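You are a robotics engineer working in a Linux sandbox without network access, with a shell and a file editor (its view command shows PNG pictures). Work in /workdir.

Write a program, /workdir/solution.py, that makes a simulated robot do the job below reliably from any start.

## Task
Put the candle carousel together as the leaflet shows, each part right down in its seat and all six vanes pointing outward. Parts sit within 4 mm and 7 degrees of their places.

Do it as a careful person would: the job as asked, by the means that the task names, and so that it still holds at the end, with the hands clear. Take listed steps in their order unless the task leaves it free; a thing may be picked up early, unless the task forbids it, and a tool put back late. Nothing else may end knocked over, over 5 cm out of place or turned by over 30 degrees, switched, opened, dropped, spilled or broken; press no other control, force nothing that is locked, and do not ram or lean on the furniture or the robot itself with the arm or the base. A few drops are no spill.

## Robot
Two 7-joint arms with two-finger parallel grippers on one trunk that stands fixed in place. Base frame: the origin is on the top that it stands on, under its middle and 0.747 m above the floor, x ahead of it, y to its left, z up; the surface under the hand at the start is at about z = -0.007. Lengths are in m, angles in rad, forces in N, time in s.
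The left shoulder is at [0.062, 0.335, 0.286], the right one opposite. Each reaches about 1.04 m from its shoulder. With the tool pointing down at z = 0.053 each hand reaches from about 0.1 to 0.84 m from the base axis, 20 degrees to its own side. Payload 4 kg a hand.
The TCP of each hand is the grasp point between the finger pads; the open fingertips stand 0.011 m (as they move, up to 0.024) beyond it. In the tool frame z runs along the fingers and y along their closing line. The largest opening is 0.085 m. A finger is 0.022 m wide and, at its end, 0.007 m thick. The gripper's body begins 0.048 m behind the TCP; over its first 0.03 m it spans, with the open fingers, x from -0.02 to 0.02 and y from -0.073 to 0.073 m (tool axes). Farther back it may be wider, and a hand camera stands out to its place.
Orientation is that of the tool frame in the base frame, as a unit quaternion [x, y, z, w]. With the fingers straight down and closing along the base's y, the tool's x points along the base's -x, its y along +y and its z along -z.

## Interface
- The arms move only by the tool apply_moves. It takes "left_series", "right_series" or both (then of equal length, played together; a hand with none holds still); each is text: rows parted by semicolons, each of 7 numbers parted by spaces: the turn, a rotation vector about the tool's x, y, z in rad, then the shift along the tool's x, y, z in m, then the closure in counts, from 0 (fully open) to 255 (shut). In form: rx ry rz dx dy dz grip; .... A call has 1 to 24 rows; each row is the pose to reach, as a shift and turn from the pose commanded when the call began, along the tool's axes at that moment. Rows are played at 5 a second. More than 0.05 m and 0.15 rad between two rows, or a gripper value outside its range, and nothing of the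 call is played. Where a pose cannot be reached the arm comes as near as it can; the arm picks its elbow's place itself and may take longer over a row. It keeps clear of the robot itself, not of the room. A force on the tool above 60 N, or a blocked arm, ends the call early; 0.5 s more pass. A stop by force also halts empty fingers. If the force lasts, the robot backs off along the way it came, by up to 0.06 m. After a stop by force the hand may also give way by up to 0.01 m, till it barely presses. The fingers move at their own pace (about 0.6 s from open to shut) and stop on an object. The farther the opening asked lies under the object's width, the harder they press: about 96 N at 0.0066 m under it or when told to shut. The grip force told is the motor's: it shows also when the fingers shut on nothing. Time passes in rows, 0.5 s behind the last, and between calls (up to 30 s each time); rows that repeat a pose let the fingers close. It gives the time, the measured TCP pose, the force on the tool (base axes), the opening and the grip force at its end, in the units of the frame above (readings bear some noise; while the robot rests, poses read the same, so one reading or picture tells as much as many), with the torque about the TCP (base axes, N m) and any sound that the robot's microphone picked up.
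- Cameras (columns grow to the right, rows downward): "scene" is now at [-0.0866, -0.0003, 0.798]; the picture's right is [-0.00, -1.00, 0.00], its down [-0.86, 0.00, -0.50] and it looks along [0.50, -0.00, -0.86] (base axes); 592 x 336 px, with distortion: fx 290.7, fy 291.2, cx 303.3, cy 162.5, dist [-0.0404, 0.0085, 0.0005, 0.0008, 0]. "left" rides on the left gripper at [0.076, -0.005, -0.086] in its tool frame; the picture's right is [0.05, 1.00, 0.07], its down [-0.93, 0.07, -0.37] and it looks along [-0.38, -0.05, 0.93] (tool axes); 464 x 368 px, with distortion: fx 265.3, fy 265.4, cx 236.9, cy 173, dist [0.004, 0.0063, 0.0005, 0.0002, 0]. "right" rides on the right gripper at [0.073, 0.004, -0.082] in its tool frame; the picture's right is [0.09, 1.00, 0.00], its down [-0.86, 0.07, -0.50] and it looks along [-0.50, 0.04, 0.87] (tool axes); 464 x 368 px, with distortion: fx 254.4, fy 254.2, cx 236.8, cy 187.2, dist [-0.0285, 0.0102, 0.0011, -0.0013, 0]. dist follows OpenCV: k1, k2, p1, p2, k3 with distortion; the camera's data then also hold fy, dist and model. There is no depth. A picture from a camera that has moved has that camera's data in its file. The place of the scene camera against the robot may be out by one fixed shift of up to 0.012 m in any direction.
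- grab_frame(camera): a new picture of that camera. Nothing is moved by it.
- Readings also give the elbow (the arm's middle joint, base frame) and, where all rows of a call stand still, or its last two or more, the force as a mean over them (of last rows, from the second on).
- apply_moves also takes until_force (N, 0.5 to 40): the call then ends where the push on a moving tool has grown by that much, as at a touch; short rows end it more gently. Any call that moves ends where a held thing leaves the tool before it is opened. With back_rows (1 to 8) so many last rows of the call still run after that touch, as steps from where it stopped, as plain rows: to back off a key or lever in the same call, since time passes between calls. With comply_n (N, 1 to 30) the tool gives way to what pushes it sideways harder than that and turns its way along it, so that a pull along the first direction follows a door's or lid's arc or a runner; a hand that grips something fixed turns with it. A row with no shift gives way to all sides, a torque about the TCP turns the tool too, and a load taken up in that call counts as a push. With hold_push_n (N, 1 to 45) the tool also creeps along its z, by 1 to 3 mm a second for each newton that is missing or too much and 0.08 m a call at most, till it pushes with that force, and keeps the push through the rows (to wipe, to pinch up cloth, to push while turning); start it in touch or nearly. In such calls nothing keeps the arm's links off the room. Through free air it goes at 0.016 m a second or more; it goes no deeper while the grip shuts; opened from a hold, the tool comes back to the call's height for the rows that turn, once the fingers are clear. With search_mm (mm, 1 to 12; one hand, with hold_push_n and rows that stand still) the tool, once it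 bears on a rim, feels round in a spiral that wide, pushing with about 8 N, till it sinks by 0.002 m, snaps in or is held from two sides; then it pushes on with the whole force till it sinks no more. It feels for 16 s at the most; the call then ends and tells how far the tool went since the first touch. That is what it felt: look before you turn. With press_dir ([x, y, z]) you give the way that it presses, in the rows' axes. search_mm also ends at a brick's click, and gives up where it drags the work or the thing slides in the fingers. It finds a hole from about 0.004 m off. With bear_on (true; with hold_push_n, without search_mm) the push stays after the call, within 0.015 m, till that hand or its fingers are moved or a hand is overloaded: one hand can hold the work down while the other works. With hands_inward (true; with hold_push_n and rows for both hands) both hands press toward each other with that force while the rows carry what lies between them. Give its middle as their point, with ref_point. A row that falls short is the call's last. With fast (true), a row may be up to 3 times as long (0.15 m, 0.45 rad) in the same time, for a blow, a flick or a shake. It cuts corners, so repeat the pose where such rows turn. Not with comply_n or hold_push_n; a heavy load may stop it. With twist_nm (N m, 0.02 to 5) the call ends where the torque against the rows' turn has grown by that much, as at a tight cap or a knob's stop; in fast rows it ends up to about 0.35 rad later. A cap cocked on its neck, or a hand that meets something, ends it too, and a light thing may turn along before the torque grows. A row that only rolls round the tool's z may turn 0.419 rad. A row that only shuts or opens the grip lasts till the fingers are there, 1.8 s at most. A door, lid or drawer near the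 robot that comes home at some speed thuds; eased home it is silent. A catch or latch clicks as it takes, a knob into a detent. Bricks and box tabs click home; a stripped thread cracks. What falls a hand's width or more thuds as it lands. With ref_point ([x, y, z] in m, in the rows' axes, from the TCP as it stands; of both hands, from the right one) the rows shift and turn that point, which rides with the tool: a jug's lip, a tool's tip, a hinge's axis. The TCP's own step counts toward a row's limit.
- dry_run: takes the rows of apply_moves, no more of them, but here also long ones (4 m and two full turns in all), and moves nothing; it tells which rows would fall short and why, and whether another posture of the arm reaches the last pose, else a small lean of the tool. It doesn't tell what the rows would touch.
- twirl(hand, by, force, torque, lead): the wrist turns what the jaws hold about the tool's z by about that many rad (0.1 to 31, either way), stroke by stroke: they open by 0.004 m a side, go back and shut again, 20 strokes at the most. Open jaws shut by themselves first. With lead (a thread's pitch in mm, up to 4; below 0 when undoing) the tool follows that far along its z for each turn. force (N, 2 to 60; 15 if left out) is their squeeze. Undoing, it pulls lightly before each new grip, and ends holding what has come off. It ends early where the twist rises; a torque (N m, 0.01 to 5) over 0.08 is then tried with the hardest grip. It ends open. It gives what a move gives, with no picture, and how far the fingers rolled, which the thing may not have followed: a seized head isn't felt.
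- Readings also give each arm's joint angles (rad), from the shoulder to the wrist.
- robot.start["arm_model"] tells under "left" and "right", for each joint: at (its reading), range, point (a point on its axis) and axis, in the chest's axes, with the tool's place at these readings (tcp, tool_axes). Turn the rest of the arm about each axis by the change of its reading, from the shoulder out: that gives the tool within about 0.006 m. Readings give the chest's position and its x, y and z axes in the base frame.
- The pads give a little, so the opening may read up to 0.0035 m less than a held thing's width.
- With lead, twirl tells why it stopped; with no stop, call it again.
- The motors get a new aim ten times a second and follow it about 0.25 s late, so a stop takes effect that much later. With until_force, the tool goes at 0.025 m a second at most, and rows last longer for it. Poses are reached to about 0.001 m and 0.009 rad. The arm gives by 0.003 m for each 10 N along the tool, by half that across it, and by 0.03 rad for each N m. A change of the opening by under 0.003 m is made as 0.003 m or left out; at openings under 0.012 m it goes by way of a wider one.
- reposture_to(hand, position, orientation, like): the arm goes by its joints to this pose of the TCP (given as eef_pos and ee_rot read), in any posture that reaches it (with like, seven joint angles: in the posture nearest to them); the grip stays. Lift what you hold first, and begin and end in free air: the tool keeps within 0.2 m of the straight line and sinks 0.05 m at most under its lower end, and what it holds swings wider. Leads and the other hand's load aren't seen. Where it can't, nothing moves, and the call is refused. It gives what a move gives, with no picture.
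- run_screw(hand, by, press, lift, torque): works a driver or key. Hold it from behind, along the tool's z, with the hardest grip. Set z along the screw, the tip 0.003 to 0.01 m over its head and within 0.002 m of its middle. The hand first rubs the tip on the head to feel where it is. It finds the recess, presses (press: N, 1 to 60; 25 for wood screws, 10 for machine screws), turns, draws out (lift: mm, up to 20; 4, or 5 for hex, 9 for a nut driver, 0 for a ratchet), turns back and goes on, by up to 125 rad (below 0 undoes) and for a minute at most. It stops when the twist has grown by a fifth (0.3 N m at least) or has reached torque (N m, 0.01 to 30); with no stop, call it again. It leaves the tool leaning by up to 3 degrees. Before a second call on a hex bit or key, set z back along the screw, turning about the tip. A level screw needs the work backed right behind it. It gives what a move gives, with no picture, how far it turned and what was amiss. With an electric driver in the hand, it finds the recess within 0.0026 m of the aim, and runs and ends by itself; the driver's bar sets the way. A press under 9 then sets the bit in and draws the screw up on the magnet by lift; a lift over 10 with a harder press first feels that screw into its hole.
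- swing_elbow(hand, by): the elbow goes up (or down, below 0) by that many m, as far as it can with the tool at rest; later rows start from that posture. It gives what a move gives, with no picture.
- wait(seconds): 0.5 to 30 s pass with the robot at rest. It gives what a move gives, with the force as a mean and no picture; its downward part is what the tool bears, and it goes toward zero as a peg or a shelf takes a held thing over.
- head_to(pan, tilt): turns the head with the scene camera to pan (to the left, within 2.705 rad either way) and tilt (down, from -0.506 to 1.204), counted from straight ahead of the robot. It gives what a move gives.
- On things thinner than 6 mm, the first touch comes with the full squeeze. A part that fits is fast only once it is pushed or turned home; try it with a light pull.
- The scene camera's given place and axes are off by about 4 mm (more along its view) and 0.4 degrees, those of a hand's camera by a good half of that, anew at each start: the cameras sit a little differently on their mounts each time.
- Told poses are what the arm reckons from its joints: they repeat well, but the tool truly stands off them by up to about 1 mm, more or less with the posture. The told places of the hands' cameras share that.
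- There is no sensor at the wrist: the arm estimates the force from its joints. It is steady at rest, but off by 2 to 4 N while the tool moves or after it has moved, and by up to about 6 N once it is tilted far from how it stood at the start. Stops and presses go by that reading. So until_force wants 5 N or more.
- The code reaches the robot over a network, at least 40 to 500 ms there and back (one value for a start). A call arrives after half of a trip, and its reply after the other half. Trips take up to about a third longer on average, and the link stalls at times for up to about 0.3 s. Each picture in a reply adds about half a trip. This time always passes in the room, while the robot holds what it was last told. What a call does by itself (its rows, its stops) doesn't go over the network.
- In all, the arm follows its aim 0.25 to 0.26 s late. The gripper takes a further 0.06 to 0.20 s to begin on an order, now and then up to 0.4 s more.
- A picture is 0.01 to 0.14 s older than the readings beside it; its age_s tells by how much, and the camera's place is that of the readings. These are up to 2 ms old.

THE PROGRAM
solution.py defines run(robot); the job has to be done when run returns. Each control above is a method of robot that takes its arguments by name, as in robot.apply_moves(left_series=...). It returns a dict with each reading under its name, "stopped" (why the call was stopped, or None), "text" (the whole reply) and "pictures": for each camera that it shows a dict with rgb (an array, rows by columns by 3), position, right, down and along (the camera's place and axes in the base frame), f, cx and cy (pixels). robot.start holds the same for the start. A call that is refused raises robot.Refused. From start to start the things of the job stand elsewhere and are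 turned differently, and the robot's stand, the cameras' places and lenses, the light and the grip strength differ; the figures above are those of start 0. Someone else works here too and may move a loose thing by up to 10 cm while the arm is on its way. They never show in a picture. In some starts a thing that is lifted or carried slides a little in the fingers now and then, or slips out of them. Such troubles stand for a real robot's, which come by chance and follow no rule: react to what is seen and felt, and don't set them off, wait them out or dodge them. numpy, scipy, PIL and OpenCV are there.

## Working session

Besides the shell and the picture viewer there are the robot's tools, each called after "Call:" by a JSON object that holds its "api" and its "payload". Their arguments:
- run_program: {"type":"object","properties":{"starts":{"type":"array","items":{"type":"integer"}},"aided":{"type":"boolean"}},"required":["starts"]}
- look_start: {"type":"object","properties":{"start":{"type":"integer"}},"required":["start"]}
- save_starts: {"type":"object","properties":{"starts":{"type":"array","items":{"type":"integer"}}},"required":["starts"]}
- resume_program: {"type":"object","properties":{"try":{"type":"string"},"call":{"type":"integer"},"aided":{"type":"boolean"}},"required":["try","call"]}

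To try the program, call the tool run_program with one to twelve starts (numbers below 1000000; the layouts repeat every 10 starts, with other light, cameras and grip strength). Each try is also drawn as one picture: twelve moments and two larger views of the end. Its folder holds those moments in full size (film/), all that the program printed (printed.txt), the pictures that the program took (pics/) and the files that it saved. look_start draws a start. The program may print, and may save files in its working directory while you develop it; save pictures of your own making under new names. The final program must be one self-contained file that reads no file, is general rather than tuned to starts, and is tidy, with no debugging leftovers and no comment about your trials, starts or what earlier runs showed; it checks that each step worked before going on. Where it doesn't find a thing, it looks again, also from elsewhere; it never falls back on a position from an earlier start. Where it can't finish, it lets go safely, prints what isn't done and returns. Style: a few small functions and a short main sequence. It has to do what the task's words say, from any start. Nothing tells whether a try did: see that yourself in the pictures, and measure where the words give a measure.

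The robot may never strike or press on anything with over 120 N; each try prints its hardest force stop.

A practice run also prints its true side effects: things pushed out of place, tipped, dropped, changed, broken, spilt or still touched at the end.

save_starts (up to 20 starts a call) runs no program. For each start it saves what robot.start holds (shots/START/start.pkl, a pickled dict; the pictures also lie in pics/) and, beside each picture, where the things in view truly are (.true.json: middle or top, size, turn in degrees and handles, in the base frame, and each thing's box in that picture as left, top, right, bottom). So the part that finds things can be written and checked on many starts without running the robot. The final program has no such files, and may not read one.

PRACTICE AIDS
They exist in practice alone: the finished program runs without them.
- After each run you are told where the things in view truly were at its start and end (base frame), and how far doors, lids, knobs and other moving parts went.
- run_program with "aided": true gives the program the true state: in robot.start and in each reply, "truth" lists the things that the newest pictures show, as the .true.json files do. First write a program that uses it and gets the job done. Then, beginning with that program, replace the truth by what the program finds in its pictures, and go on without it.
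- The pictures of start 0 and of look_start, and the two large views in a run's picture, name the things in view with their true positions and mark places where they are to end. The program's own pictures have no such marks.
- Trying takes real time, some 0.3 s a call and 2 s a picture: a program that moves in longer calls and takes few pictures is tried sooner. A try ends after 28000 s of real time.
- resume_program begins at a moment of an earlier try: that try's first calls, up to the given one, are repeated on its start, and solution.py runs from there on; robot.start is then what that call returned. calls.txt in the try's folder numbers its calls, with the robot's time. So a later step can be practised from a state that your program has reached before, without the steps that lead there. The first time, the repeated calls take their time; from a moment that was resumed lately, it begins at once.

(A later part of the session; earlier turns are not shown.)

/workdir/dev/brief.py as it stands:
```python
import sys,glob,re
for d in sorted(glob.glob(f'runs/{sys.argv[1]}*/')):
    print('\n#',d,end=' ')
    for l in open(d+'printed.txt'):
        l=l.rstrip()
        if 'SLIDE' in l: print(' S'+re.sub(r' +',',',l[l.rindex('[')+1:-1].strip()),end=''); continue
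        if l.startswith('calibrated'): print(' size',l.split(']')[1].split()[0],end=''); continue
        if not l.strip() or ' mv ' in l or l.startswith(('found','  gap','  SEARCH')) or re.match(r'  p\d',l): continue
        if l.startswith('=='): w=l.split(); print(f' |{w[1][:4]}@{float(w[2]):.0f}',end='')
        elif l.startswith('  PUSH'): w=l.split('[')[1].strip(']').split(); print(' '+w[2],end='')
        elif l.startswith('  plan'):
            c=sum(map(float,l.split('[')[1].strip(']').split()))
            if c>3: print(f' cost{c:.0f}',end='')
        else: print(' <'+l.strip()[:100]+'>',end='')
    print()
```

```bash
cd /workdir && cat src/30_vision.py src/40_search.py
```

```text
# ---------------------------------------------------------------- measuring by outlines

FAINT = 0.04


def camera_pose(picture):
    axes = np.array([picture["right"], picture["down"], picture["along"]]).T
    return pose(picture["position"], Rotation.from_matrix(axes).as_rotvec())


class View:
    """A picture of the hand's camera. `mount` corrects the camera's stated pose."""

    def __init__(self, picture, mount, hand):
        self.rgb, self.stated, self.mount, self.hand = picture["rgb"], camera_pose(picture), mount, hand
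        self.held = []
        self.focal = np.array([picture["f"], picture.get("fy", picture["f"])])
        self.centre = np.array([picture["cx"], picture["cy"]])
        self.dist = picture.get("dist", np.zeros(5))
        mix = np.float32([[0.3, 0.5, 0.2], [0.6, 0, -0.6], [0.35, -0.7, 0.35]])
        fine = cv2.resize(np.float32(self.rgb) @ mix.T, None, fx=2, fy=2, interpolation=cv2.INTER_CUBIC)
        fine = cv2.GaussianBlur(fine, (0, 0), 1.0)
        gx, gy = (cv2.Sobel(fine, -1, *d, scale=0.25) for d in ((1, 0), (0, 1)))
        light = cv2.GaussianBlur(fine[..., 0], (0, 0), 10) + 40
        self.slopes = np.dstack([(a * b).sum(2) / light ** 2 for a, b in ((gx, gx), (gx, gy), (gy, gy))])

    @property
    def T(self):
        return self.stated @ self.mount

    @property
    def eye(self):
        return self.T[:3, 3]

    def project(self, points):
        q = moved(inv(self.T), points)
        x, y = (np.clip(q[..., k] / np.maximum(q[..., 2], 1e-4), -1.6, 1.6) for k in (0, 1))
        k1, k2, p1, p2 = self.dist[:4]
        r = x * x + y * y
        gain = 1 + k1 * r + k2 * r * r + 2 * (p1 * y + p2 * x)
        return np.stack([x * gain + p2 * r, y * gain + p1 * r], -1) * self.focal + self.centre

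    def shows(self, points, others=()):
        """Which points lie in the picture with nothing in front of them."""
        uv = self.project(points)
        seen = ((uv > 3) & (uv < np.array(self.rgb.shape[1::-1]) - 4)).all(1)
        for body in (self.hand, *self.held, *others):
            bounds = self.project(body.world(body.shape.corners))
            near = seen & ((uv > bounds.min(0)) & (uv < bounds.max(0))).all(1)
            if near.any():
                seen[near] = ~body.hides(points[near], self.eye)
        return seen

    def cover(self, body, grow):
        """The pixels that a body takes up, with a border."""
        mask = np.zeros(self.rgb.shape[:2], np.uint8)
        for corners in map(body.world, body.shape.solids):
            if ((corners - self.eye) @ self.T[:3, 2]).min() > 0:
                cv2.fillConvexPoly(mask, cv2.convexHull(np.int32(self.project(corners).round())), 1)
        return cv2.dilate(mask, None, iterations=grow) > 0

    def outline(self, body, others=()):
        """A body's visible edge points, their normals in the picture and the pixels per metre."""
        index = body.shape.outline(body.local(self.eye))
        index = index[self.shows(body.world(body.shape.marks[index]), [b for b in others if b is not body])]
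        points = body.world(body.shape.marks[index])
        gain = (self.project(points[:, None] + 1e-5 * np.eye(3)) - self.project(points)[:, None]) / 1e-5
        along = np.einsum("nk,nkj->nj", body.shape.along[index] @ body.T[:3, :3].T, gain)
        return points, unit(along[:, ::-1] * [1, -1]), gain

    def contrast(self, uv, normal):
        """Strength of the edges across `normal` (n, 2) at the pixels `uv` (n, m, 2)."""
        xx, xy, yy = cv2.remap(self.slopes, np.float32(uv * 2 + 0.5), None, cv2.INTER_LINEAR).transpose(2, 0, 1)
        a, b = np.float32(normal.T[:, :, None])
        across = np.maximum(a * a * xx + 2 * a * b * xy + b * b * yy, 0)
        return np.maximum(np.sqrt(across) - np.sqrt(np.maximum(xx + yy - across, 0)), 0)

    def edginess(self, uv, normal):
        """For m placings `uv` (m, n, 2) of n outline points, how surely each lies on an edge (n, m)."""
        square = self.contrast(uv.swapaxes(0, 1), normal) ** 2
        return square / (square + FAINT ** 2)

    def nearest_edges(self, uv, normal, reach):
        """Distance in pixels from each point to the best edge along its normal, and its weight."""
        steps = np.arange(-reach - 0.5, reach + 0.6, 0.5)
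        s = self.contrast(uv[:, None] + steps[:, None] * normal[:, None], normal)
        peaks = (s[:, 1:-1] > s[:, :-2]) & (s[:, 1:-1] >= s[:, 2:])
        best = (peaks * s[:, 1:-1] * np.exp(-2 * (steps[1:-1] / reach) ** 2)).argmax(1)
        before, top, after = (s[np.arange(len(s)), best + k] for k in range(3))
        shift = 0.25 * (after - before) / np.maximum(2 * top - before - after, 1e-6)
        return steps[best + 1] + np.clip(shift, -0.5, 0.5), peaks.any(1) * top ** 2 / (top ** 2 + FAINT ** 2)


def nearest(views, body):
    return min(views, key=lambda view: np.linalg.norm(view.eye - body.at))


def fit(body, views, play, others=(), axes=None, reaches=(6, 4, 3, 2, 2), calibrate=False):
    """Moves the body until its outline lies on the edges in the views; gives the share that does.

    `play` tells how far it may be off: three shifts (mm) and three turns (degrees) in the frame
    `axes`. With `calibrate`, its size and the camera's mount are fitted as well.
    """
    axes = pose(body.at) if axes is None else axes
    spread = 1e-8 + np.r_[np.multiply(play[:3], MM), np.radians(play[3:]),
                          calibrate * np.array([0.05] + [3 * MM] * 3 + [0.006] * 3),
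                          [0.3 * MM * (len(views) > 1)] * (3 * len(views))]
    state = np.zeros(len(spread))
    for reach in reaches:
        matrix, pull, support = np.diag(spread ** -2), -state / spread ** 2, [[0]]
        for k, view in enumerate(views):
            points, normal, gain = view.outline(body, others)
            if len(points) < 8:
                continue
            wobble = slice(13 + 3 * k, 16 + 3 * k)
            miss, weight = view.nearest_edges(view.project(points + state[wobble]), normal, reach)
            weight = weight / (1 + (miss / (0.4 * reach)) ** 2) ** 2
            g = np.einsum("nkj,nj->nk", gain, normal)
            J = np.zeros((len(miss), len(spread)))
            J[:, :3], J[:, 3:6] = g @ axes[:3, :3], np.cross(points - axes[:3, 3], g) @ axes[:3, :3]
            J[:, 6], J[:, wobble] = ((points - body.at) * g).sum(1), g
            J[:, 7:10], J[:, 10:13] = -g @ view.T[:3, :3], np.cross(g, points - view.eye) @ view.T[:3, :3]
            matrix, pull = matrix + J.T @ (J * weight[:, None]), pull + J.T @ (weight * miss)
            support.append(weight)
        step = np.linalg.solve(matrix, pull)
        state += step
        body.T = axes @ pose(step[:3], step[3:6]) @ inv(axes) @ body.T
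        if calibrate:
            body.size *= 1 + step[6]
            views[0].mount[:] = views[0].mount @ pose(step[7:10], step[10:13])
    return np.concatenate(support).mean()


def planar(axes, steps):
    """Motions in the plane of `axes`, from rows of two shifts (mm) and a turn (degrees)."""
    motions = np.tile(np.eye(4), (len(steps), 1, 1))
    motions[:, :3, :3] = Rotation.from_rotvec(np.radians(steps) * UP).as_matrix()
    motions[:, :2, 3] = steps[:, :2] * MM
    return axes @ motions @ inv(axes)


def nudged(body, view, others, stride=1):
    """The body at the best of all poses nearby on the same level."""
    points, normal, _ = (a[::1 + len(a) // 150] for a in view.outline(body, others))
    if not len(points):
        return body.posed(body.T)
    motions = planar(pose(body.at), box(range(-10, 11), range(-10, 11), range(-12, 13)) * [stride, stride, 1])
    return body.posed(motions[view.edginess(view.project(moved(motions, points)), normal).sum(0).argmax()] @ body.T)


def track(part, first, view):
    """The pose of a held part that stood as `part` in the view `first` and may have slid between the pads."""
    points, normal, _ = (a[::1 + len(a) // 200] for a in first.outline(part))
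    carry, side = view.hand.T @ inv(first.hand.T), view.hand.T[:3, 1]
    if len(points) < 20:
        return carry @ part.T
    miss, weight = first.nearest_edges(first.project(points), normal, 3)
    axes, down = view.hand.T @ pose(UP * 0.012), -way_out(view.hand.T)
    axes[:3, :3] = np.c_[np.cross(down, side), down, side]

    def scores(steps):
        uv = view.project(moved(planar(axes, steps) @ carry, points)) + miss[:, None] * normal
        return weight @ view.edginess(uv, normal) / (weight @ weight + 1) - abs(steps) @ [0.01, 0.003, 0.01]

    slide = np.zeros(3)
    for steps in (box(range(-8, 9), range(-8, 19), range(-20, 21)), box(*[np.linspace(-1, 1, 11)] * 3)):
        slide = slide + steps[scores(slide + steps).argmax()]
    if scores(slide[None])[0] < scores(box((-0.4, 0, 0.4), (-0.4, 0, 0.4), [0])).max() + 0.03:
        slide = np.zeros(3)
    dev_track(part, slide, scores(np.array([0 * slide, slide])))  # dev
    return planar(axes, slide[None])[0] @ carry @ part.T
# ---------------------------------------------------------------- finding by colour and shape

# log(red / green), log(blue / green) and a fifth of the log brightness, each less that of the grey gripper
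COLOURS = {"table": [(-0.29, 0.12, 0.26), (-0.16, 0.22, 0.26), (-0.08, 0.28, 0.26), (-0.14, 0.08, 0.26),
                     (-0.14, 0.04, 0.02), (-0.05, 0.12, 0.02)],
           "green": [(-0.48, -0.35, 0.06)], "white": [(0.01, -0.02, 0.29), (0.01, -0.02, 0.14)],
           "red": [(0.9, 0.15, 0.09), (0.82, -0.28, 0.09), (1.3, 0.3, 0.12)],
           "pale": [(0.12, -0.21, 0.32), (0.08, -0.32, 0.22)], "wood": [(0.35, -0.28, 0.22), (0.34, -0.4, 0.1)]}


def tint(view, colour, known=()):
    """For each pixel, how surely it has the colour and how much it counts beside the known things."""
    logs = np.log(np.float32(view.rgb) + 10) @ np.float32([[1, 0, 1 / 15], [-1, -1, 1 / 15], [0, 1, 1 / 15]])
    logs -= np.median(logs[ndimage.binary_erosion(view.cover(view.hand, 0), iterations=8)], 0)
    near = {name: np.min([cv2.subtract(logs, (*c, 0)) ** 2 @ np.ones(3, np.float32) for c in shades], 0) ** -2
            for name, shades in COLOURS.items()}
    sure = near[colour] / sum(near.values())
    weight = 1 - np.float32(np.any([view.cover(body, 3) for body in (view.hand, *view.held)], 0))
    if colour == "white":
        weight *= np.clip((logs[..., 2] - 0.13) / 0.06, 0.1, 1)
    for body in known:
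        cover = view.cover(body, 1)
        sure[cover] *= sure[cover] * (KINDS[body.name].colour != colour)
        weight[cover] *= 0.25 + 0.75 * sure[cover]
    return view, np.dstack([sure * weight, weight])


def sample(view, layers, points):
    """Mean of the layers over each row of points."""
    uv = np.rint(view.project(points)).astype(np.int32)
    height, width = layers.shape[:2]
    padded = np.pad(layers, ((1, 1), (1, 1), (0, 0)))
    return padded[np.clip(uv[..., 1], -1, height) + 1, np.clip(uv[..., 0], -1, width) + 1].mean(1)


def share(tints, points, unseen=0):
    """For each row of points, the share of the colour among what the views show there."""
    sure, seen = sum(sample(*t, points) for t in tints).T
    return (sure + 0.3 * unseen) / (seen + 0.3)


def likeness(body, tints):
    """How fully the body's silhouettes have its colour, less how much of it lies around them."""
    sums = np.zeros((2, 2))
    for view, layers in tints:
        inside, near, far = (view.cover(body, grow) for grow in (0, 1, 5))
        sums += [layers[part].sum(0) / (part.sum() + 20) for part in (inside, far & ~near)]
    return sums[0, 0] / (sums[0, 1] + 0.1) - (sums[1, 0] + 0.1) / (sums[1, 1] + 0.1)


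def bare_table(views, height):
    """A grid of points 5 mm apart at the table's height, and which of them show the bare top."""
    grid = np.dstack(np.meshgrid(np.arange(-0.1, 1.1, 5 * MM), np.arange(-0.8, 0.6, 5 * MM), height))
    blue = share([tint(v, "table") for v in views], grid.reshape(-1, 1, 3)).reshape(grid.shape[:2]) > 0.6
    labels, _ = ndimage.label(ndimage.binary_opening(blue, iterations=2))
    return grid, np.uint8(labels == 1 + np.bincount(labels.ravel(), minlength=2)[1:].argmax())


def table_spots(views, height):
    grid, bare = bare_table(views, height)
    check(bare.any(), "the table is not found")
    return grid[cv2.fillConvexPoly(bare, cv2.convexHull(cv2.findNonZero(bare)), 1) > 0]


def free_spot(views, height):
    """The spot in easy reach that has the most bare table around it."""
    grid, bare = bare_table(views, height)
    handy = (abs(np.linalg.norm((grid - SHOULDER)[..., :2], axis=2) - 0.5) < 0.12) & (grid[..., 0] > 0.27)
    return grid[handy][ndimage.distance_transform_edt(bare)[handy].argmax()]


def rest_poses(name, size):
    """The ways a part can rest on the plane z = 0, with its middle over the origin."""
    for k, down in enumerate(KINDS[name].downs):
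        T = aligning(unit(np.array(down)), -UP)
        x, y, _ = moved(T, SHAPES[name].cloud(-1, 0)).mean(0)
        racked = 8.6 * MM * (name == "vane" and k == 0)
        yield pose(np.multiply((-x, -y, racked - moved(T, SHAPES[name].corners)[:, 2].min()), size)) @ T


def guesses(body, spots, tints, count):
    """The likeliest poses, apart from each other, of a body that rests as it does now."""
    width = max(2 * MM, 0.02 * np.ptp(body.shape.corners))
    core, rim = body.shape.cloud(-1, 0), body.shape.cloud(width, 3 * width)
    core, rim = body.world(core[:150]), body.world(rim[~body.shape.hides(rim, body.local(UP))][:150])

    def ranked(poses, points):
        score = share(tints, moved(poses, core[:points])) - 0.6 * share(tints, moved(poses, rim[:points]), 1)
        return poses[np.argsort(-score)]

    places = spots[share(tints, (spots + core.mean(0))[:, None]) > 0.25]
    turns = around(36)[:36 // KINDS[body.name].symmetry if body.T[2, 2] > 0.999 else 36]
    poses = placings(places[::1 + len(places) * len(turns) // 30000], turns)
    poses = ranked(ranked(poses, 12)[:2500], 80)
    nearby = placings(box(*[(-4, -2, 0, 2, 4)] * 2, [0]) * width / 2, np.radians([-6, -3, 0, 3, 6]))
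    for _ in range(count):
        if len(poses):
            yield ranked(poses[0] @ nearby, 150)[0] @ body.T
            poses = poses[np.linalg.norm(poses[:, :2, 3] - poses[0, :2, 3], axis=1) > 0.02]


def find(name, size, spots, views, known, count=1):
    """The best matches for a part among all that is not known yet."""
    tints, found = [tint(v, KINDS[name].colour, known) for v in views], []
    reaches = (10, 7) * (np.ptp(SHAPES[name].corners) > 0.17).item() + (5, 4, 3, 2)
    for rest in rest_poses(name, size):
        for T in guesses(Body(SHAPES[name], rest, size, name), spots, tints, 1 if name == "base" else 2 * count + 1):
            for turn in around(24)[:12 if name == "base" else 1]:
                body = Body(SHAPES[name], T @ yawed(turn), size, name)
                support = fit(body, views, (4, 4, 1, 0, 0, 5), known, reaches=reaches)
                body.dbg = (likeness(body, tints), support)  # dev
                found.append((likeness(body, tints) * support ** 0.5, body))
    best = []
    for score, body in sorted(found, key=lambda f: -f[0]):
        if score > KINDS[name].least and not any(overlap(body, other) for other in best + list(known)):
            best.append(body)
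    print("found", name, *[f"{(b.at / MM).round()}{np.round(b.dbg, 2)}{np.degrees(np.arccos(b.T[2, 2].clip(-1, 1))):.0f}" for b in best[:count + 1]])  # dev
    return best[:count]


def overlap(one, other):
    return (other.distance(one.world(one.shape.cloud(-1, 0))) < 2 * MM).mean() > 0.15 or (
        one.name == other.name and np.linalg.norm((one.middle - other.middle)[:2]) < 0.012)
```

```bash
cd /workdir && cat src/50_arm.py src/60_plan.py
```

```text
# ---------------------------------------------------------------- the arm

SHOULDER = np.array([0.06, -0.33, 0.286])
UPPER_ARM, FOREARM, WRIST_TO_TCP = 0.421, 0.314, 0.31
FINGERS_DOWN = pose(turn=(np.pi, 0, 0))


def wrist_of(poses):
    return poses[..., :3, 3] - WRIST_TO_TCP * poses[..., :3, 2] - SHOULDER


def within_reach(poses):
    """The poses, drawn in on their level as far as the arm needs it."""
    wrist, poses = wrist_of(poses), poses.copy()
    level, most = wrist * [1, 1, 0], np.sqrt(np.maximum(0.71 ** 2 - wrist[..., 2:] ** 2, 0.04))
    poses[..., :3, 3] -= unit(level) * np.maximum(np.linalg.norm(level, axis=-1, keepdims=True) - most, 0)
    return poses


def joints(poses):
    """For each tool pose, the joint angles that reach it with the elbow up."""
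    wrist = wrist_of(poses)
    span, bearing = np.linalg.norm(wrist, axis=1), np.arctan2(wrist[:, 1], wrist[:, 0])
    elbow = np.arccos(np.clip((span ** 2 - UPPER_ARM ** 2 - FOREARM ** 2) / (2 * UPPER_ARM * FOREARM), -1, 1))
    shoulder = np.arccos(wrist[:, 2] / span) - np.arctan2(np.sin(elbow), UPPER_ARM / FOREARM + np.cos(elbow))
    tool = Rotation.from_euler("ZY", np.c_[bearing, shoulder + elbow]).inv().as_matrix() @ poses[:, :3, :3]
    roll = np.arctan(tool[:, 1, 2] / (tool[:, 0, 2] + 1e-9))
    tool = Rotation.from_rotvec(-roll[:, None] * UP).as_matrix() @ tool
    bend, twist = np.arctan2(tool[:, 0, 2], tool[:, 2, 2]), np.arctan2(tool[:, 1, 0], -tool[:, 1, 1])
    return np.c_[bearing, shoulder, 0 * roll, elbow, -roll, bend, twist]


def tool_pose(angles):
    """The tool pose at these joint angles."""
    (bearing, shoulder, _, elbow, roll, bend, twist), T = angles, pose(SHOULDER)
    for turn, lean, length in ((bearing, shoulder, UPPER_ARM), (0, elbow, FOREARM), (-roll, bend, WRIST_TO_TCP)):
        T = T @ yawed(turn) @ pose(turn=(0, lean, 0)) @ pose(UP * length)
    return T @ yawed(np.pi - twist)


def strain(poses):
    """For each tool pose, a cost that grows steeply near the limits of the arm."""
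    span, (bend, twist) = np.linalg.norm(wrist_of(poses), axis=1), abs(joints(poses)[:, 5:]).T
    excess = [(span - 0.7) / 0.012, (0.3 - span) / 0.02, (bend - 1.85) / 0.12, (twist - 2.8) / 0.2, twist / 8]
    return (np.maximum(excess, 0) ** 2).sum(0) + 200 * ((span > 0.732) | (span < 0.25) | (bend > 2.03))


def forearm_points(poses):
    """For each tool pose, points on the lower half of the forearm."""
    bearing, shoulder, _, elbow = joints(poses).T[:4]
    turns = Rotation.from_euler("ZY", np.c_[bearing, shoulder + elbow]).as_matrix()
    points = lathe(*[(z, 50) for z in range(-160, 41, 20)], sides=12) * MM
    return points @ turns.transpose(0, 2, 1) + (wrist_of(poses) + SHOULDER)[:, None]


class Arm:
    """The right arm. `aim` is the pose commanded last, `T` the measured one."""

    def __init__(self, robot):
        self.robot, self.reply, self.closure, self.mount = robot, robot.start, 0, np.eye(4)
        self.aim = self.T
        self.camera = inv(self.T) @ camera_pose(robot.start["pictures"]["right"])

    @property
    def T(self):
        return pose(self.reply["right_eef_pos"], Rotation.from_quat(self.reply["right_ee_rot"]).as_rotvec())

    @property
    def gap(self):
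        return self.reply["right_finger_gap"]

    def look(self):
        picture = self.robot.grab_frame(camera="right")["pictures"]["right"]
        dev_picture(self, picture)  # dev
        return View(picture, self.mount, Body(hand_shape(round(self.gap / MM)), camera_pose(picture) @ inv(self.camera)))

    def follow(self, path, **options):
        """Plays poses as rows; gives the reason if the robot stopped on the way."""
        for first in range(0, len(path), 22):
            rows = [inv(self.aim) @ T for T in path[first:first + 22]]
            series = ";".join(" ".join(f"{v:.5f}" for v in (*turn_of(r), *r[:3, 3])) + f" {self.closure}" for r in rows)
            self.reply = self.robot.apply_moves(right_series=series, **options)
            self.aim = self.aim @ rows[-1]
            dev_move(self, options)  # dev
            if self.reply["stopped"] or apart(self.aim, self.T) > 5 * MM:
                self.aim = self.T
                return self.reply["stopped"]

    def move(self, goal, step=0.04, **options):
        way = inv(self.aim) @ goal
        count = 1 + int(max(np.linalg.norm(way[:3, 3]) / step, np.linalg.norm(turn_of(way)) / 0.14))
        shares = np.arange(1, count + 1) / count
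        return self.follow([self.aim @ pose(way[:3, 3] * k, turn_of(way) * k) for k in shares], **options)

    def swing(self, goal, lifted, splits=3):
        """Goes by the joints into the posture with the elbow up, in stages if it would dip or is refused.

        `lifted` raises a pose to a safe height.
        """
        angles = np.linspace(*joints(np.array([self.aim, goal])).clip(-3, 3), 5)
        way = [tool_pose(a) for a in angles[1:-1]]
        if abs(angles[-1, 5]) < 1.95 and all((lifted(T) - T)[2, 3] < 0.012 for T in way):
            with contextlib.suppress(self.robot.Refused):
                self.reply = self.robot.reposture_to(hand="right", position=goal[:3, 3].tolist(), like=angles[-1].tolist(),
                                                     orientation=Rotation.from_matrix(goal[:3, :3]).as_quat().tolist())
                self.aim = self.T if self.reply["stopped"] else goal
                dev_move(self, "swing")  # dev
                return self.reply["stopped"]
            print("REFUSED", splits, joints(goal[None]))  # dev
        if not splits:
            return self.move(goal)
        halfway = lifted(raised(way[1], max(self.aim[2, 3], goal[2, 3]) + 0.02 - way[1][2, 3]))
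        return self.swing(halfway, lifted, splits - 1) or self.swing(goal, lifted, splits - 1)

    def jaws(self, gap):
        self.closure = int(np.clip(255 * (1 - gap / 0.0852), 0, 255))
        self.follow([self.aim])

    def aimed(self, eye, target):
        """The tool pose from which the camera looks at a target, with the picture's top outward."""
        along = unit(np.subtract(target, eye))
        right = unit(np.cross(along, (eye - SHOULDER) * [1, 1, 0]))
        camera = pose(eye)
        camera[:3, :3] = np.c_[right, np.cross(along, right), along]
        return camera @ inv(self.camera)


def park_left_hand(robot):
    start = Rotation.from_quat(robot.start["left_ee_rot"])
    x, y, z = start.inv().apply(np.subtract((0.35, 0.55, 0.35), robot.start["left_eef_pos"]))
    robot.apply_moves(left_series=";".join(f"0 0 0 {x * k:.4f} {y * k:.4f} {z * k:.4f} 0" for k in np.linspace(0, 1, 20)))
# ---------------------------------------------------------------- choosing a grasp

# Where the pads take each part (mm), its width there, how far the fingertips reach past that point, how far
# they open to let go, and how the hand is turned about the part's z and then about its x (degrees).
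Hold = collections.namedtuple("Hold", "point width reach slack yaw roll", defaults=(8, 0, 0))
HOLDS = {
    "turntable": [Hold((0, 0, 112), 11.5, 16, 28), Hold((0, 0, 60), 11.5, 14, 28)],
    "fir": [Hold((0, 0, 12), 26.5, 6), Hold((0, 0, 12), 26.5, 3.5)],
    "snowman": [Hold((0, 0, 12), 24.6, 6), Hold((0, 0, 12), 24.6, 3.5)],
    "candle": [Hold((0, 0, 42), 12.8, 16, 16), Hold((0, 0, 42), 12.8, -3, 16)],
    "post": [Hold((0, 0, 90), 17, 18, 16), Hold((0, 0, 72), 16, 0, 16)],
    "beam": [Hold((x, 0, 5.5), 25, 3.5, 20) for x in (0, -30, 30, -55, 55)],
    "hub": [Hold((0, 0, 14), 55.6, 9, 28, 90)],
    "vane": [Hold((x, 0, 5.6), width, 3.6, 8, yaw, roll) for yaw in (0, 180)
             for x, width, roll in ((13, 9.6, 0), (24, 11.3, 90), (24, 11.3, -90))],
}
# Holds on a vane's peg and across the edges of its stem, good for carrying it but not for seating it.
ROUGH_HOLDS = {"vane": [Hold((0, 0, -7), 7.7, 5, yaw=yaw, roll=180) for yaw in (90, -90)]
               + [Hold((16, 0, 5.6), 12.4, 3.6, roll=roll) for roll in np.degrees(around(16))]}
# What may point down when a vane is let go, so that it settles the right way up or at least on its side.
LAYINGS = {"vane": [(0.1, 0.35, -0.93), (0.05, 0.65, -0.76), (-0.1, 1, 0), (0, 1, 0.15), (0.1, 1, 0.3)]}
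TOO_COSTLY = 40
Plan = collections.namedtuple("Plan", "cost part tool hold goal spin", defaults=[TOO_COSTLY] + [None] * 5)


class Room:
    """A map of the heights around a place, for judging how near the hand comes to things."""

    def __init__(self, centre, bodies, table):
        self.centre, self.tall = centre, [b for b in bodies if b.name in ("robot", "leaflet")]
        tops = [np.full((800, 800), table + 2.2 * MM, np.float32)]
        solids = [b.world(s) for b in bodies for s in b.shape.solids if b not in self.tall]
        for corners in sorted(solids, key=lambda c: c[:, 2].max()):
            cv2.fillConvexPoly(tops[0], cv2.convexHull(self.cells(corners)), corners[:, 2].max())
        for grow in (2, 2, 4, 6, 10):
            tops.append(cv2.dilate(tops[-1], cv2.getStructuringElement(cv2.MORPH_ELLIPSE, (2 * grow + 1,) * 2)))
        self.tops = np.dstack(tops)

    def cells(self, points):
        return np.int32((points[:, :2] - self.centre[:2]) / MM + 400.5)

    def crowding(self, hand, T, forearm):
        points, few = (np.vstack([moved(T, hand.skin(spacing)), forearm]) for spacing in (6 * MM, 0.04))
        (x, y), z = self.cells(points).clip(0, 799).T, points[:, 2]
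        headroom = np.minimum(0.2 * (z - z.min()) - 1.5 * MM, 8 * MM)
        gaps = np.array([body.distance(few).min() for body in self.tall])
        return (((z - headroom)[:, None] < self.tops[y, x]).any(0) @ [50, 3, 1.5, 0.8, 0.3, 0.1]
                + sum(8 * np.maximum(1 - gaps / 0.05, 0) ** 2 + 50 * (gaps < 0)))

    def costs(self, gap_mm, poses, failed):
        """For each tool pose, how awkward it is to come down to it; poses like the failed ones cost more."""
        cost = strain(poses) + 0.2 * (strain(raised(poses, 0.06)) + strain(within_reach(raised(poses, 0.18))))
        for T in failed:
            cost += 5 * np.exp(-(((poses - T) * [1, 1, 1, 20]) ** 2).sum((1, 2)))
        hand, forearms = hand_shape(round(gap_mm), camera=True), forearm_points(poses)
        for k in np.flatnonzero(cost < TOO_COSTLY):
            cost[k] += self.crowding(hand, poses[k], forearms[k])
        return cost


def grasps_on(part, holds):
    """Tool poses in the part's frame that hold it; upright ones and earlier holds cost less."""
    for pitch, (rank, hold) in itertools.product(sorted(np.radians(range(-60, 61, 10)), key=abs), enumerate(holds)):
        lift = max(0, hold.reach * np.cos(pitch) + 11.5 * abs(np.sin(pitch)) + 2 - abs(hold.point[2]))
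        tool = (pose(np.multiply(hold.point, MM * part.size), np.radians((hold.roll, 0, 0)))
                @ yawed(np.radians(180 + hold.yaw), UP * lift * MM) @ FINGERS_DOWN @ pose(turn=(0, pitch, 0))
                @ pose(UP * (hold.reach * MM - fingertip(hold.width * MM))))
        if min(Body(hand_shape(round(hold.width + 3), camera=True), tool).distance(part.shape.marks[::5] * part.size)) > 0:
            yield 2 * abs(pitch) + min(1.5 * rank, 4), tool, hold


def best_plan(part, holds, goals, bodies, table, failed):
    """The roomiest way to take a part from where it lies to one of the goal poses."""
    turns = spins(KINDS[part.name].symmetry)
    ends, best = np.vstack([goal @ turns for goal in goals]), Plan()
    here, there = Room(part.at, bodies, table), Room(goals[0][:3, 3], bodies, table)
    for cost, tool, hold in grasps_on(part, holds):
        taking = cost + here.costs(hold.width + 16, part.T @ turns @ tool, failed)
        if taking.min() < best.cost:
            total = taking.min() + there.costs(hold.width + hold.slack, ends @ tool, failed) + 8 * (1 - ends[:, 2, 2])
            first, (goal, last) = turns[taking.argmin()], divmod(total.argmin(), len(turns))
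            if total.min() < best.cost:
                best = Plan(total.min(), part, first @ tool, hold, goal, turns[last] @ inv(first))
    return best


def layings(part, spot, downs):
    """Poses of a part just over a spot on the table, with one of its directions pointing down."""
    tilts = [aligning(unit(np.array(down)), -UP) for down in downs]
    heights = [2 * MM - moved(tilt, part.shape.corners * part.size)[:, 2].min() for tilt in tilts]
    return np.vstack([placings([spot + UP * height], around(12)) @ tilt for tilt, height in zip(tilts, heights)])
```

```bash
cd /workdir && cat src/70_job.py; cat dev/tail.py; cat build.py
```

```text
# ---------------------------------------------------------------- what is where

STANDING, FREE = (3, 3, 0.7, 0, 0, 4), (3, 3, 1, 2, 2, 4)

# In the leaflet's order: what carries each part, its seats there (mm), and how far it slides down into them.
Seating = collections.namedtuple("Seating", "carrier seats stroke")
ON_PEGS = Seating("turntable", [pose((x, y, 7.6)) for x, y in PEGS], 9.6)
SEATINGS = {
    "turntable": Seating("base", [pose((0, 0, 20.2))], 20.8),
    "fir": ON_PEGS, "snowman": ON_PEGS,
    "candle": Seating("base", [pose((x, y, 19.2)) for x, y in CUPS], 12.2),
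    "post": Seating("base", [pose((x, y, 17.5)) for x, y in SOCKETS], 13.5),
    "beam": Seating("base", [pose((0, 0, 130))], 42.5),
    "hub": Seating("beam", [yawed(a, (0, 0, 23.5)) for a in around(24)[:4]], 19),
    "vane": Seating("hub", [yawed(a) @ pose((19.18, 0, 24.8)) for a in around(6)], 15.5),
}


class Scene:
    """The model of the table: all things on it, and which seat each seated part has."""

    def __init__(self):
        self.things, self.seated, self.size, self.table = fixtures(), {}, 1.0, -0.007

    def named(self, name):
        return [b for b in self.things if b.name == name]

    def besides(self, body):
        return [b for b in self.things if b is not body]

    def riders(self, body):
        return [b for b in self.seated if SEATINGS[b.name].carrier == body.name]

    def loose(self):
        return [b for b in self.things if b.name in SEATINGS and b not in self.seated]

    def undone(self):
        done = collections.Counter(b.name for b in self.seated)
        return [name for name in SEATINGS for _ in range(KINDS[name].count - done[name])]

    def free_seats(self, name):
        taken = [index for b, index in self.seated.items() if SEATINGS[b.name] is SEATINGS[name]]
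        return [index for index in range(len(SEATINGS[name].seats)) if index not in taken]

    def seat_pose(self, name, index):
        seat = SEATINGS[name].seats[index]
        return self.named(SEATINGS[name].carrier)[0].T @ pose(seat[:3, 3] * MM * self.size, turn_of(seat))

    def shift(self, body, T):
        """Moves the model of a body, with all that is seated on it."""
        for part in self.riders(body):
            self.shift(part, T @ inv(body.T) @ part.T)
        body.T = T

    def measure(self, body, views, least=0.25):
        """Corrects the pose of the base or of a seated part; tells whether it is there."""
        others, plain = self.besides(body), body.posed(body.T)
        jumped = nudged(plain, nearest(views, body), others)
        play = (2, 2, 0.5, 1, 1, 3) if body.name in ("hub", "vane") else STANDING
        supports = [fit(b, views, play, others, reaches=(4, 3, 3, 2, 2, 2)) - doubt for b, doubt in ((plain, 0), (jumped, 0.08))]
        dev_fit("seated" if least < 0.25 else "carrier", (plain, jumped)[np.argmax(supports)], body.T, views[-1], max(supports), supports[0])  # dev
        if max(supports) > least:
            self.shift(body, (plain, jumped)[np.argmax(supports)].T)
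        return max(supports) > least

    def measure_spin(self, body, view):
        """Finds how the turntable or the hub is turned, and which of the hub's holes have the vanes."""
        shape, count = (SHAPES["pegs"], 60) if body.name == "turntable" else (body.shape, 20)
        trials = [Body(shape, body.T @ yawed(np.radians(3 * (k - count / 2))), self.size) for k in range(count)]
        self.shift(body, max(trials, key=lambda b: fit(
            b, [view], (0, 0, 0, 0, 0, 2), self.besides(body) + [body.posed(b.T)], reaches=(2, 2))).T)
        if self.riders(body):
            vanes = np.vstack([body.local(b.world(b.shape.marks)) for b in self.riders(body)])
            poses = body.T @ spins(6)
            self.shift(body, poses[share([tint(view, "pale")], moved(poses, vanes)).argmax()])

    def trace_base(self, base, spots, views):
        """Finds the base again after it was moved, with all that is seated on it."""
        start, trials = base.T, []
        rough = next(guesses(base.posed(pose()), spots, [tint(v, "wood") for v in views], 1), start)
        for turn in np.radians(range(-80, 90, 20)):
            self.shift(base, yawed(yaw_of(start) + turn, rough[:3, 3]))
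            trial = nudged(base, nearest(views, base), self.besides(base), stride=3)
            trials.append((fit(trial, views, STANDING, self.besides(base)), trial.T))
        print("trace", rough[:3, 3], np.round([t[0] for t in trials], 2))  # dev
        self.shift(base, max(trials, key=lambda t: t[0])[1])
        if not self.measure(base, views, least=0.3):
            self.shift(base, start)
            raise Trouble("the base is not found")

    def resemblance(self, body, view):
        return likeness(body, [tint(view, KINDS[body.name].colour, self.besides(body))])

    def measure_loose(self, part, views):
        before = part.T
        support = fit(part, views, FREE if part.name == "vane" else STANDING, self.things)
        like = self.resemblance(part, views[-1])
        dev_fit("approach", part, before, views[-1], support, like)  # dev
        least = max(0.5 - like, 0.35 * (part.name == "vane"))
        check(like > 0.05 and support > least, f"the {part.name} is not where it was seen")
        if KINDS[part.name].symmetry == 36:
            part.T = part.T @ yawed(yaw_of(inv(part.T) @ before))

    def missed_in(self, view):
        """The loose parts that the view should show and does not."""
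        near = [b for b in self.loose() if np.linalg.norm((b.at - view.hand.at)[:2]) < 0.2]
        clear = [b for b in near if view.shows(b.world(b.shape.cloud(-1, 0)), self.besides(b)).mean() > 0.7]
        return [b for b in clear if self.resemblance(b, view) < 0.05 and fit(b.posed(b.T), [view], STANDING) < 0.25]


# ---------------------------------------------------------------- the job

# The camera's places for a look over the table.
SURVEY = [(0.45, -0.42), (0.68, -0.4), (0.68, -0.17), (0.48, -0.18), (0.42, 0.06), (0.24, 0.14), (0.22, -0.1)]

# For each attempt at a part, how far the camera's places are shifted for another look.
RETRIES = [(0, 0), (0, 0)] + [(-0.05, 0.05), (0, -0.06), (-0.06, -0.03), (0, 0.06), (0, 0)] * 2

# Offsets (mm) at which a part that has landed on a rim is tried again; the first is along the camera's view.
PROBES = [(0, 0), (1.2, 0), (-1.2, 0), (2.4, 0), (-2.4, 0), (0, 1.2), (0, -1.2)]


class Job:
    """Takes the parts to their seats. `load` is the part in the hand, `in_hand` its pose in the tool frame."""

    def __init__(self, robot):
        self.arm, self.scene = Arm(robot), Scene()
        self.load, self.failed, self.wary = None, [], True

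    def above_all(self, T):
        """The pose raised until the hand and its load pass over every part."""
        top = max([self.scene.table + 0.16] + [b.top for b in self.scene.seated])
        points = hand_shape(0, camera=True).corners
        if self.load:
            points = np.vstack([points, moved(self.in_hand, self.load.shape.corners * self.load.size)])
        return within_reach(raised(T, max(0, top + 0.035 - moved(T, points)[:, 2].min())))

    def travel(self, goal):
        """Goes up, across and down to a pose."""
        arm = self.arm
        legs = ((arm.move, self.above_all(arm.aim), 0.01),
                (functools.partial(arm.swing, lifted=self.above_all), self.above_all(goal), 0.01),
                (functools.partial(arm.move, step=0.012), goal, 1e-4))
        for leg, (go, T, near) in enumerate(legs):
            if apart(T, arm.aim) > near:
                stopped = go(T)
                self.feel_load()
                check(not stopped, "the hand met something on its way")
                check(leg == 0 or apart(T, arm.T) < 0.02, "the hand does not get there")

    def feel_load(self):
        if self.load and self.arm.gap < 0.6 * self.hold.width * MM:
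            self.load = None
            raise Trouble("it slipped out of the fingers")

    def look(self):
        """A new view, which also tells how the load now sits in the hand."""
        self.feel_load()
        view = self.arm.look()
        if self.load:
            self.load.T = track(self.origin, self.first_view, view)
            self.in_hand, view.held = inv(view.hand.T) @ self.load.T, [self.load.posed(self.load.T)]
            dev_save("in hand", self.load)  # dev
        return view

    def look_around(self):
        """A new view, in which the parts nearby must still be in their places."""
        view = self.look()
        print(*[f"MISSED {b.name} p{DEV['n']}" for b in self.scene.missed_in(view)])  # dev
        check(self.load or not self.wary or not self.scene.missed_in(view), "a part has been moved")
        return view

    def look_down_at(self, goal):
        """A view from travelling height over the goal, with the fingers straight down."""
        self.travel(self.above_all(pose(goal[:3, 3]) @ aligning(goal[:3, 2], -UP) @ pose(turn=turn_of(goal))))
        return self.look_around()

    def survey(self, offset):
        arm, views = self.arm, []
        arm.move(within_reach(raised(self.above_all(arm.aim), 0.06)))
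        if not self.load:
            arm.jaws(0.085)
        for x, y in np.add(SURVEY, offset):
            self.travel(arm.aimed((x, y, 0.48), (x, y, 0)))
            views.append(self.look())
        return views

    def calibrate(self, base):
        """Measures the parts' size, the table's height and the camera's mount on close views of the base."""
        views, trials = [], []
        for twist, pitch, height in ((-1.4, 0.5, 0.11), (-0.1, 0.1, 0.2), (1.1, -0.15, 0.15), (2.3, 0.5, 0.11)):
            self.travel(yawed(twist, base.at + UP * height) @ FINGERS_DOWN @ pose(turn=(0, pitch, 0)))
            views.append(self.look())
        for turn in around(6)[:3]:
            trial = base.posed(base.T @ yawed(turn))
            fit(trial, views, (9, 9, 3, 0, 0, 9), reaches=range(24, 8, -2))
            for _ in range(3):
                support = fit(trial, views, (9, 9, 9, 0, 0, 5), reaches=np.repeat((10, 8, 6, 4, 3, 2), 2), calibrate=True)
                trials.append((support, trial.posed(trial.T), self.arm.mount.copy()))
                self.arm.mount[:] = np.eye(4)
        support, base, mount = max(trials, key=lambda t: t[0])
        print("calibrated", np.round([t[0] for t in trials], 2), round(base.size, 3), base.at / MM)  # dev
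        check(support > 0.45, "the base is not where it was seen")
        self.scene.size, self.scene.table, self.arm.mount[:] = base.size, base.at[2], mount
        self.scene.things.append(base)

    def take_stock(self, offset):
        """Looks over the whole table and finds the base and all that is loose."""
        scene, views = self.scene, self.survey(offset)
        spots = table_spots(views, scene.table)
        if not scene.named("base"):
            found = find("base", scene.size, spots, views, fixtures())
            check(found, "the base is not found")
            self.calibrate(found[0])
            spots[:, 2] = scene.table
        elif not scene.measure(scene.named("base")[0], views, least=0.3):
            scene.trace_base(scene.named("base")[0], spots, views)
        for hub in set(scene.named("hub")) & set(scene.seated):
            if not scene.measure(hub, views, least=0.3):
                scene.measure_spin(hub, nearest(views, hub))
        scene.things = [b for b in scene.things if b in scene.seated or b is self.load or b.name in ("robot", "base")]
        for name, kind in KINDS.items():
            missing = kind.count - len(scene.named(name))
            if missing > 0:
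                scene.things += find(name, 1.0 if name == "leaflet" else scene.size, spots, views, scene.things, missing)

    def choose(self, parts, holds, goals):
        """The best plan for any of the parts; one on its side goes first, as it needs most room at its seat."""
        plans = [best_plan(b, holds, goals, self.scene.besides(b), self.scene.table, self.failed) for b in parts]
        print("  plan", np.round([p.cost for p in plans], 1))  # dev
        return min((p for p in plans if p.part), key=lambda p: p.cost + 25 * abs(p.part.T[2, 2]), default=None)

    def reach_for(self, plan):
        """Brings the open fingers around the part, measuring it on the way."""
        arm, scene, part = self.arm, self.scene, plan.part
        goal = part.T @ plan.tool
        self.failed.append(goal)
        views = [self.look_down_at(goal)]
        scene.measure_loose(part, views)
        arm.closure = int(255 * (1 - (plan.hold.width * part.size + 16) / 85.2))
        self.travel(pose(way_out(goal) * (part.top + 0.045 - goal[2, 3])) @ part.T @ plan.tool)
        scene.measure_loose(part, views + [self.look_around()])
        goal = part.T @ plan.tool
        check(not arm.move(goal, until_force=6), "the fingers met something on their way down")
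        check(apart(goal, arm.T) < 2.5 * MM, "the hand does not reach it")

    def grip(self, plan):
        """Shuts the fingers, measures how the part sits in them, and lifts it."""
        arm, part, width = self.arm, plan.part, plan.hold.width * MM * plan.part.size
        arm.jaws(0)
        print("  gap", arm.gap, round(width, 4), plan.hold)  # dev
        if abs(arm.gap - width) > 3.5 * MM:
            arm.jaws(max(arm.gap, width) + 0.012)
            raise Trouble("the fingers did not get it")
        self.failed.pop()
        view = arm.look()
        side = view.hand.T[:3, 1]
        part.T = pose(side * (side @ (view.hand.T - part.T @ plan.tool)[:3, 3])) @ part.T
        before = part.T  # dev
        fit(part, [view], (0.7, 0.3, 0.4, 0.3, 0.3, 0.7), axes=view.hand.T @ pose(UP * 0.01), reaches=(4, 3, 2, 2))
        dev_fit("gripped", part, before, view, 0, 0, arm.T)  # dev
        self.load, self.in_hand, self.home = part, inv(view.hand.T) @ part.T, part.T
        self.origin, self.first_view, self.hold = part.posed(part.T), view, plan.hold
        arm.move(raised(arm.aim, 0.025), step=0.008)

    def pick(self, name):
        """Takes up a part for one of its free seats or, if no grasp suits any, to lay it down anew."""
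        scene, free = self.scene, self.scene.free_seats(name)
        parts = [b for b in scene.loose() if b.name == name]
        check(parts, "none is found")
        if name == "hub":
            scene.measure_spin(parts[0], self.look_down_at(pose(parts[0].at) @ FINGERS_DOWN))
        plan = self.choose(parts, HOLDS[name], [scene.seat_pose(name, i) for i in free])
        if not plan:
            return self.pick_to_lay_down(parts)
        self.reach_for(plan)
        self.grip(plan)
        self.seat, self.spin = free[plan.goal], plan.spin

    def pick_to_lay_down(self, parts):
        """Takes up a part to lay it on a better face in a free spot or, failing that, just to bring it there."""
        part, spot = parts[0], free_spot(self.survey((0, 0)), self.scene.table)
        holds = HOLDS[part.name] + ROUGH_HOLDS.get(part.name, [])
        homes = layings(part, spot, LAYINGS.get(part.name, [-UP]))
        plan = self.choose(parts, holds, homes)
        if not plan:
            others, table = self.scene.besides(part), self.scene.table
            homes = [T for T in layings(part, spot, [-part.T[2, :3]])
                     if best_plan(part.posed(T), holds, homes, others, table, []).cost < 25]
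            plan = homes and self.choose([part], holds, homes)
        check(plan, "there is no room to take it")
        self.reach_for(plan)
        self.grip(plan)
        self.seat, self.home = None, homes[plan.goal] @ plan.spin

    def carrying(self, T, height=0.0):
        """The tool pose that holds the load at some height over a pose."""
        return raised(T, height) @ inv(self.in_hand)

    def push(self, seat):
        """Lowers the load gently, and firmly on the last bit; tells how far above the seat it stops."""
        heights = np.arange((self.arm.aim @ self.in_hand - seat)[2, 3], 3 * MM, -MM)
        self.arm.follow([self.carrying(seat, height) for height in (*heights, -7 * MM)], until_force=7)
        self.feel_load()
        return (self.arm.T @ self.in_hand - seat)[2, 3]

    def sink(self, seat):
        """Lowers the load into a seat, feeling around wherever it lands on a rim; tells if it got there."""
        arm, level, turn = self.arm, np.inf, 0
        while turn < len(PROBES):
            aim = pose(moved(yawed(yaw_of(arm.aim)), np.r_[PROBES[turn], 0] * MM)) @ seat
            if turn:
                arm.follow([raised(arm.aim, 3 * MM), self.carrying(aim, level + 3 * MM)])
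            short = self.push(aim)
            print("  PUSH", self.load.name, turn, ((arm.T @ self.in_hand - seat)[:3, 3] / MM).round(1))  # dev
            if short < 3 * MM:
                return short > -4.5 * MM
            if short < level - 2 * MM:
                seat, level, turn = aim, short, 0
            turn += 1
        return False

    def let_go(self):
        arm, self.load = self.arm, None
        arm.jaws(arm.gap + self.hold.slack * MM)
        arm.move(pose(way_out(arm.aim) * 0.03) @ arm.aim, step=0.01)
        arm.move(self.above_all(arm.aim))
        arm.jaws(0.085)

    def set_down(self):
        self.travel(self.carrying(self.home, 0.035))
        self.arm.move(self.carrying(self.home), until_force=7)
        self.let_go()

    def target(self):
        return self.scene.seat_pose(self.origin.name, self.seat) @ self.spin

    def line_up(self, carrier, height):
        """Measures the load and what will carry it in one view, and holds the load over its seat."""
        for _ in range(4):
            self.scene.measure(carrier, [self.look()])
            before = self.arm.aim
            self.arm.move(self.carrying(self.target(), height), until_force=7)
            if apart(before, self.arm.aim) < 1.5 * MM:
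                return

    def place(self):
        if self.seat is None:
            self.set_down()
            raise Trouble("it had to be laid down anew")
        scene, seating = self.scene, SEATINGS[self.load.name]
        stroke = seating.stroke * MM * scene.size
        view = self.look_down_at(self.carrying(self.target()))
        for name in dict.fromkeys(["base", seating.carrier]):
            check(scene.measure(scene.named(name)[0], [view]), f"the {name} is not where it was seen")
        self.travel(self.carrying(self.target(), stroke + 0.03))
        for _ in range(3):
            self.line_up(scene.named(seating.carrier)[0], stroke + 0.006)
            if self.sink(self.target()):
                return self.let_go()
            self.arm.move(raised(self.arm.aim, stroke + 0.02), step=0.008)
        self.failed.append(self.carrying(self.target()))
        self.set_down()
        raise Trouble("it does not go down into its seat")

    def confirm(self, part):
        """Looks whether the part has stayed in its seat, if need be from other sides."""
        for twist in (yaw_of(self.arm.aim), 0, -1.3, 1.3):
            view = self.look_down_at(yawed(twist, self.arm.aim[:3, 3]) @ FINGERS_DOWN)
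            if self.scene.measure(part, [view], least=0.2):
                return self.scene.measure_spin(part, view) if part.name == "turntable" else None
        del self.scene.seated[part]
        raise Trouble("it did not stay in its seat")

    def mount(self, name):
        """Seats one part; after any trouble it looks over the table anew and tries again."""
        for attempt, offset in enumerate(RETRIES):
            print("==", name, self.arm.reply["clock"])  # dev
            try:
                self.wary = not attempt
                if attempt or not self.scene.named("base"):
                    self.take_stock(offset)
                if not self.load:
                    self.pick(name)
                part = self.load
                self.place()
                part.T, self.scene.seated[part], self.wary = self.target(), self.seat, False
                return self.confirm(part)
            except Trouble as trouble:
                print(f"{name}: {trouble}")
        raise Trouble(f"the {name} could not be seated")

    def withdraw(self):
        """Sets down what the hand still holds and takes it clear."""
        if self.load:
            with contextlib.suppress(Trouble):
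                self.set_down()
        self.arm.move(within_reach(raised(self.above_all(self.arm.aim), 0.08)))
        self.arm.look()  # dev


def run(robot):
    park_left_hand(robot)
    job = Job(robot)
    try:
        for name in job.scene.undone():
            job.mount(name)
    except Trouble as trouble:
        print(f"Stopped: {trouble}. Not in place: {', '.join(job.scene.undone())}.")
    job.withdraw()


# dev helpers
import pickle, traceback
DEV = dict(n=0)
np.set_printoptions(precision=2, suppress=True, linewidth=200)
def dev_picture(arm, picture):
    DEV["n"] += 1
    pickle.dump(dict(picture={k: v for k, v in picture.items()}, T=arm.T, gap=arm.gap, truth=DEV.get("truth"), mount=arm.mount.copy(), camera=arm.camera), open("p%03d.pkl" % DEV["n"], "wb"))
def dev_move(arm, options):
    r = arm.reply; e = (arm.T[:3, 3] - arm.aim[:3, 3]) / MM
    print("      mv t=%.0f" % r["clock"], np.round(arm.T[:3, 3] / MM), "e", e.round(1), np.degrees(turn_of(arm.T @ inv(arm.aim))).round(1), "F", r["right_contact_force"], "gap %.1f" % (arm.gap / MM), np.round(r["right_joint angles"], 1), options or "", r["stopped"] or "", r.get("sound", "") or "")
    if r["stopped"] and "until_force" not in options or "search_mm" in options: print("      mv TEXT", [l for l in r["text"].split("\n") if not l.startswith(("left_", "right_", "chest", "head", "clock"))])
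def dev_fit(what, body, before, view, support, like, axes=None):
    R = np.eye(3) if axes is None else axes[:3, :3]
    print("  p%d" % DEV["n"], what, body.name, "q %.2f %.2f" % (support, like), ((body.at - before[:3, 3]) @ R / MM).round(1), (np.degrees(turn_of(body.T @ inv(before))) @ R).round(1))
    pickle.dump((DEV["n"], what, body.name, body.T, body.size, before), open("fits.pkl", "ab"))
def dev_track(part, slide, scores):
    print("  p%d" % DEV["n"], "in hand", part.name, "q %.2f %.2f" % tuple(scores), *(["SLIDE", slide] if slide.any() else []))
def dev_save(what, body):
    pickle.dump((DEV["n"], what, body.name, body.T, body.size, body.T), open("fits.pkl", "ab"))
_run = run
def run(robot):
    class R:
        def __getattr__(self, k): return getattr(robot, k)
        def grab_frame(self, **k):
            r = robot.grab_frame(**k); DEV["truth"] = r.get("truth"); return r
    try: _run(R())
    except Trouble as t: print("GAVE UP", t)
    except Exception: print(traceback.format_exc())
    print('\n' * 700 + ' ' * 3000)
import glob,sys
s="\n\n".join(open(f).read() for f in sorted(glob.glob('src/*.py')))
if len(sys.argv)>1: s="".join(l for l in s.splitlines(True) if not l.rstrip().endswith('# dev'))
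else: s+=open('dev/tail.py').read()
open('solution.py','w').write(s); compile(s,'solution.py','exec'); print(s.count('\n'),'lines')
```

```bash
cd /workdir && cat dev/L.sh; python dev/brief.py 023_start114 | tail -40
```

```text
awk -v a="$2" -v b="$3" '/^== /{t=$3+0; on=(t>=a-1 && t<b-1)} on' runs/$1/printed.txt | grep -v '^\s*$' | sed -E 's/\[[-0-9. ]{26,}\]//; s/stopped in row [0-9]+ \(right hand\)://; s/, .press_dir.*\]//; s/ +/ /g' | cut -c1-${4:-150}

# runs/023_start114/  |turn@0 size 0.997 -0.5 |fir@159 cost3 -1.7 |snow@207 S0.,-1.4,0. S-0.2,-1.2,0.2 S-0.2,-1.2,0. -1.3 |cand@275 -1.4 |cand@320 -0.5 |cand@364 -1.4 |cand@409 S0.,2.,0. S0.,2.,-0.6 S0.,2.2,-0.8 0.5 |post@458 -0.1 |post@500 -0.3 |beam@541 0.4 |hub@588 <hub: it slipped out of the fingers> |hub@610 S0.,2.4,-0.4 S-0.2,2.2,-0.2 -0.4 |vane@698 cost41 -0.2 |vane@749 cost42 -0.1 |vane@803 cost44 0.4 |vane@855 cost45 <vane: the hand does not get there> |vane@868 cost47 0.3 |vane@951 cost44 S0.,0.2,2.2 S0.2,0.2,2.2 -0.3 |vane@1012 cost40 cost5 <REFUSED 2 [[ 1.07  0.38  0.    1.92 -1.34  0.25 -3.11]]> <REFUSED 1 [[ 1.07  0.38  0.    1.92 -1.34  0.25 -3.11]]> <REFUSED 0 [[ 1.07  0.38  0.    1.92 -1.34  0.25 -3.11]]> <vane: it had to be laid down anew> |vane@1096 cost40 cost5 <vane: the fingers did not get it> |vane@1180 cost40 cost7 <vane: it had to be laid down anew> |vane@1297 <trace [ 0.45 -0.03 -0.01] [0.17 0.36 0.15 0.16 0.42 0.14 0.15 0.26 0.22]> cost10 -0.4
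```

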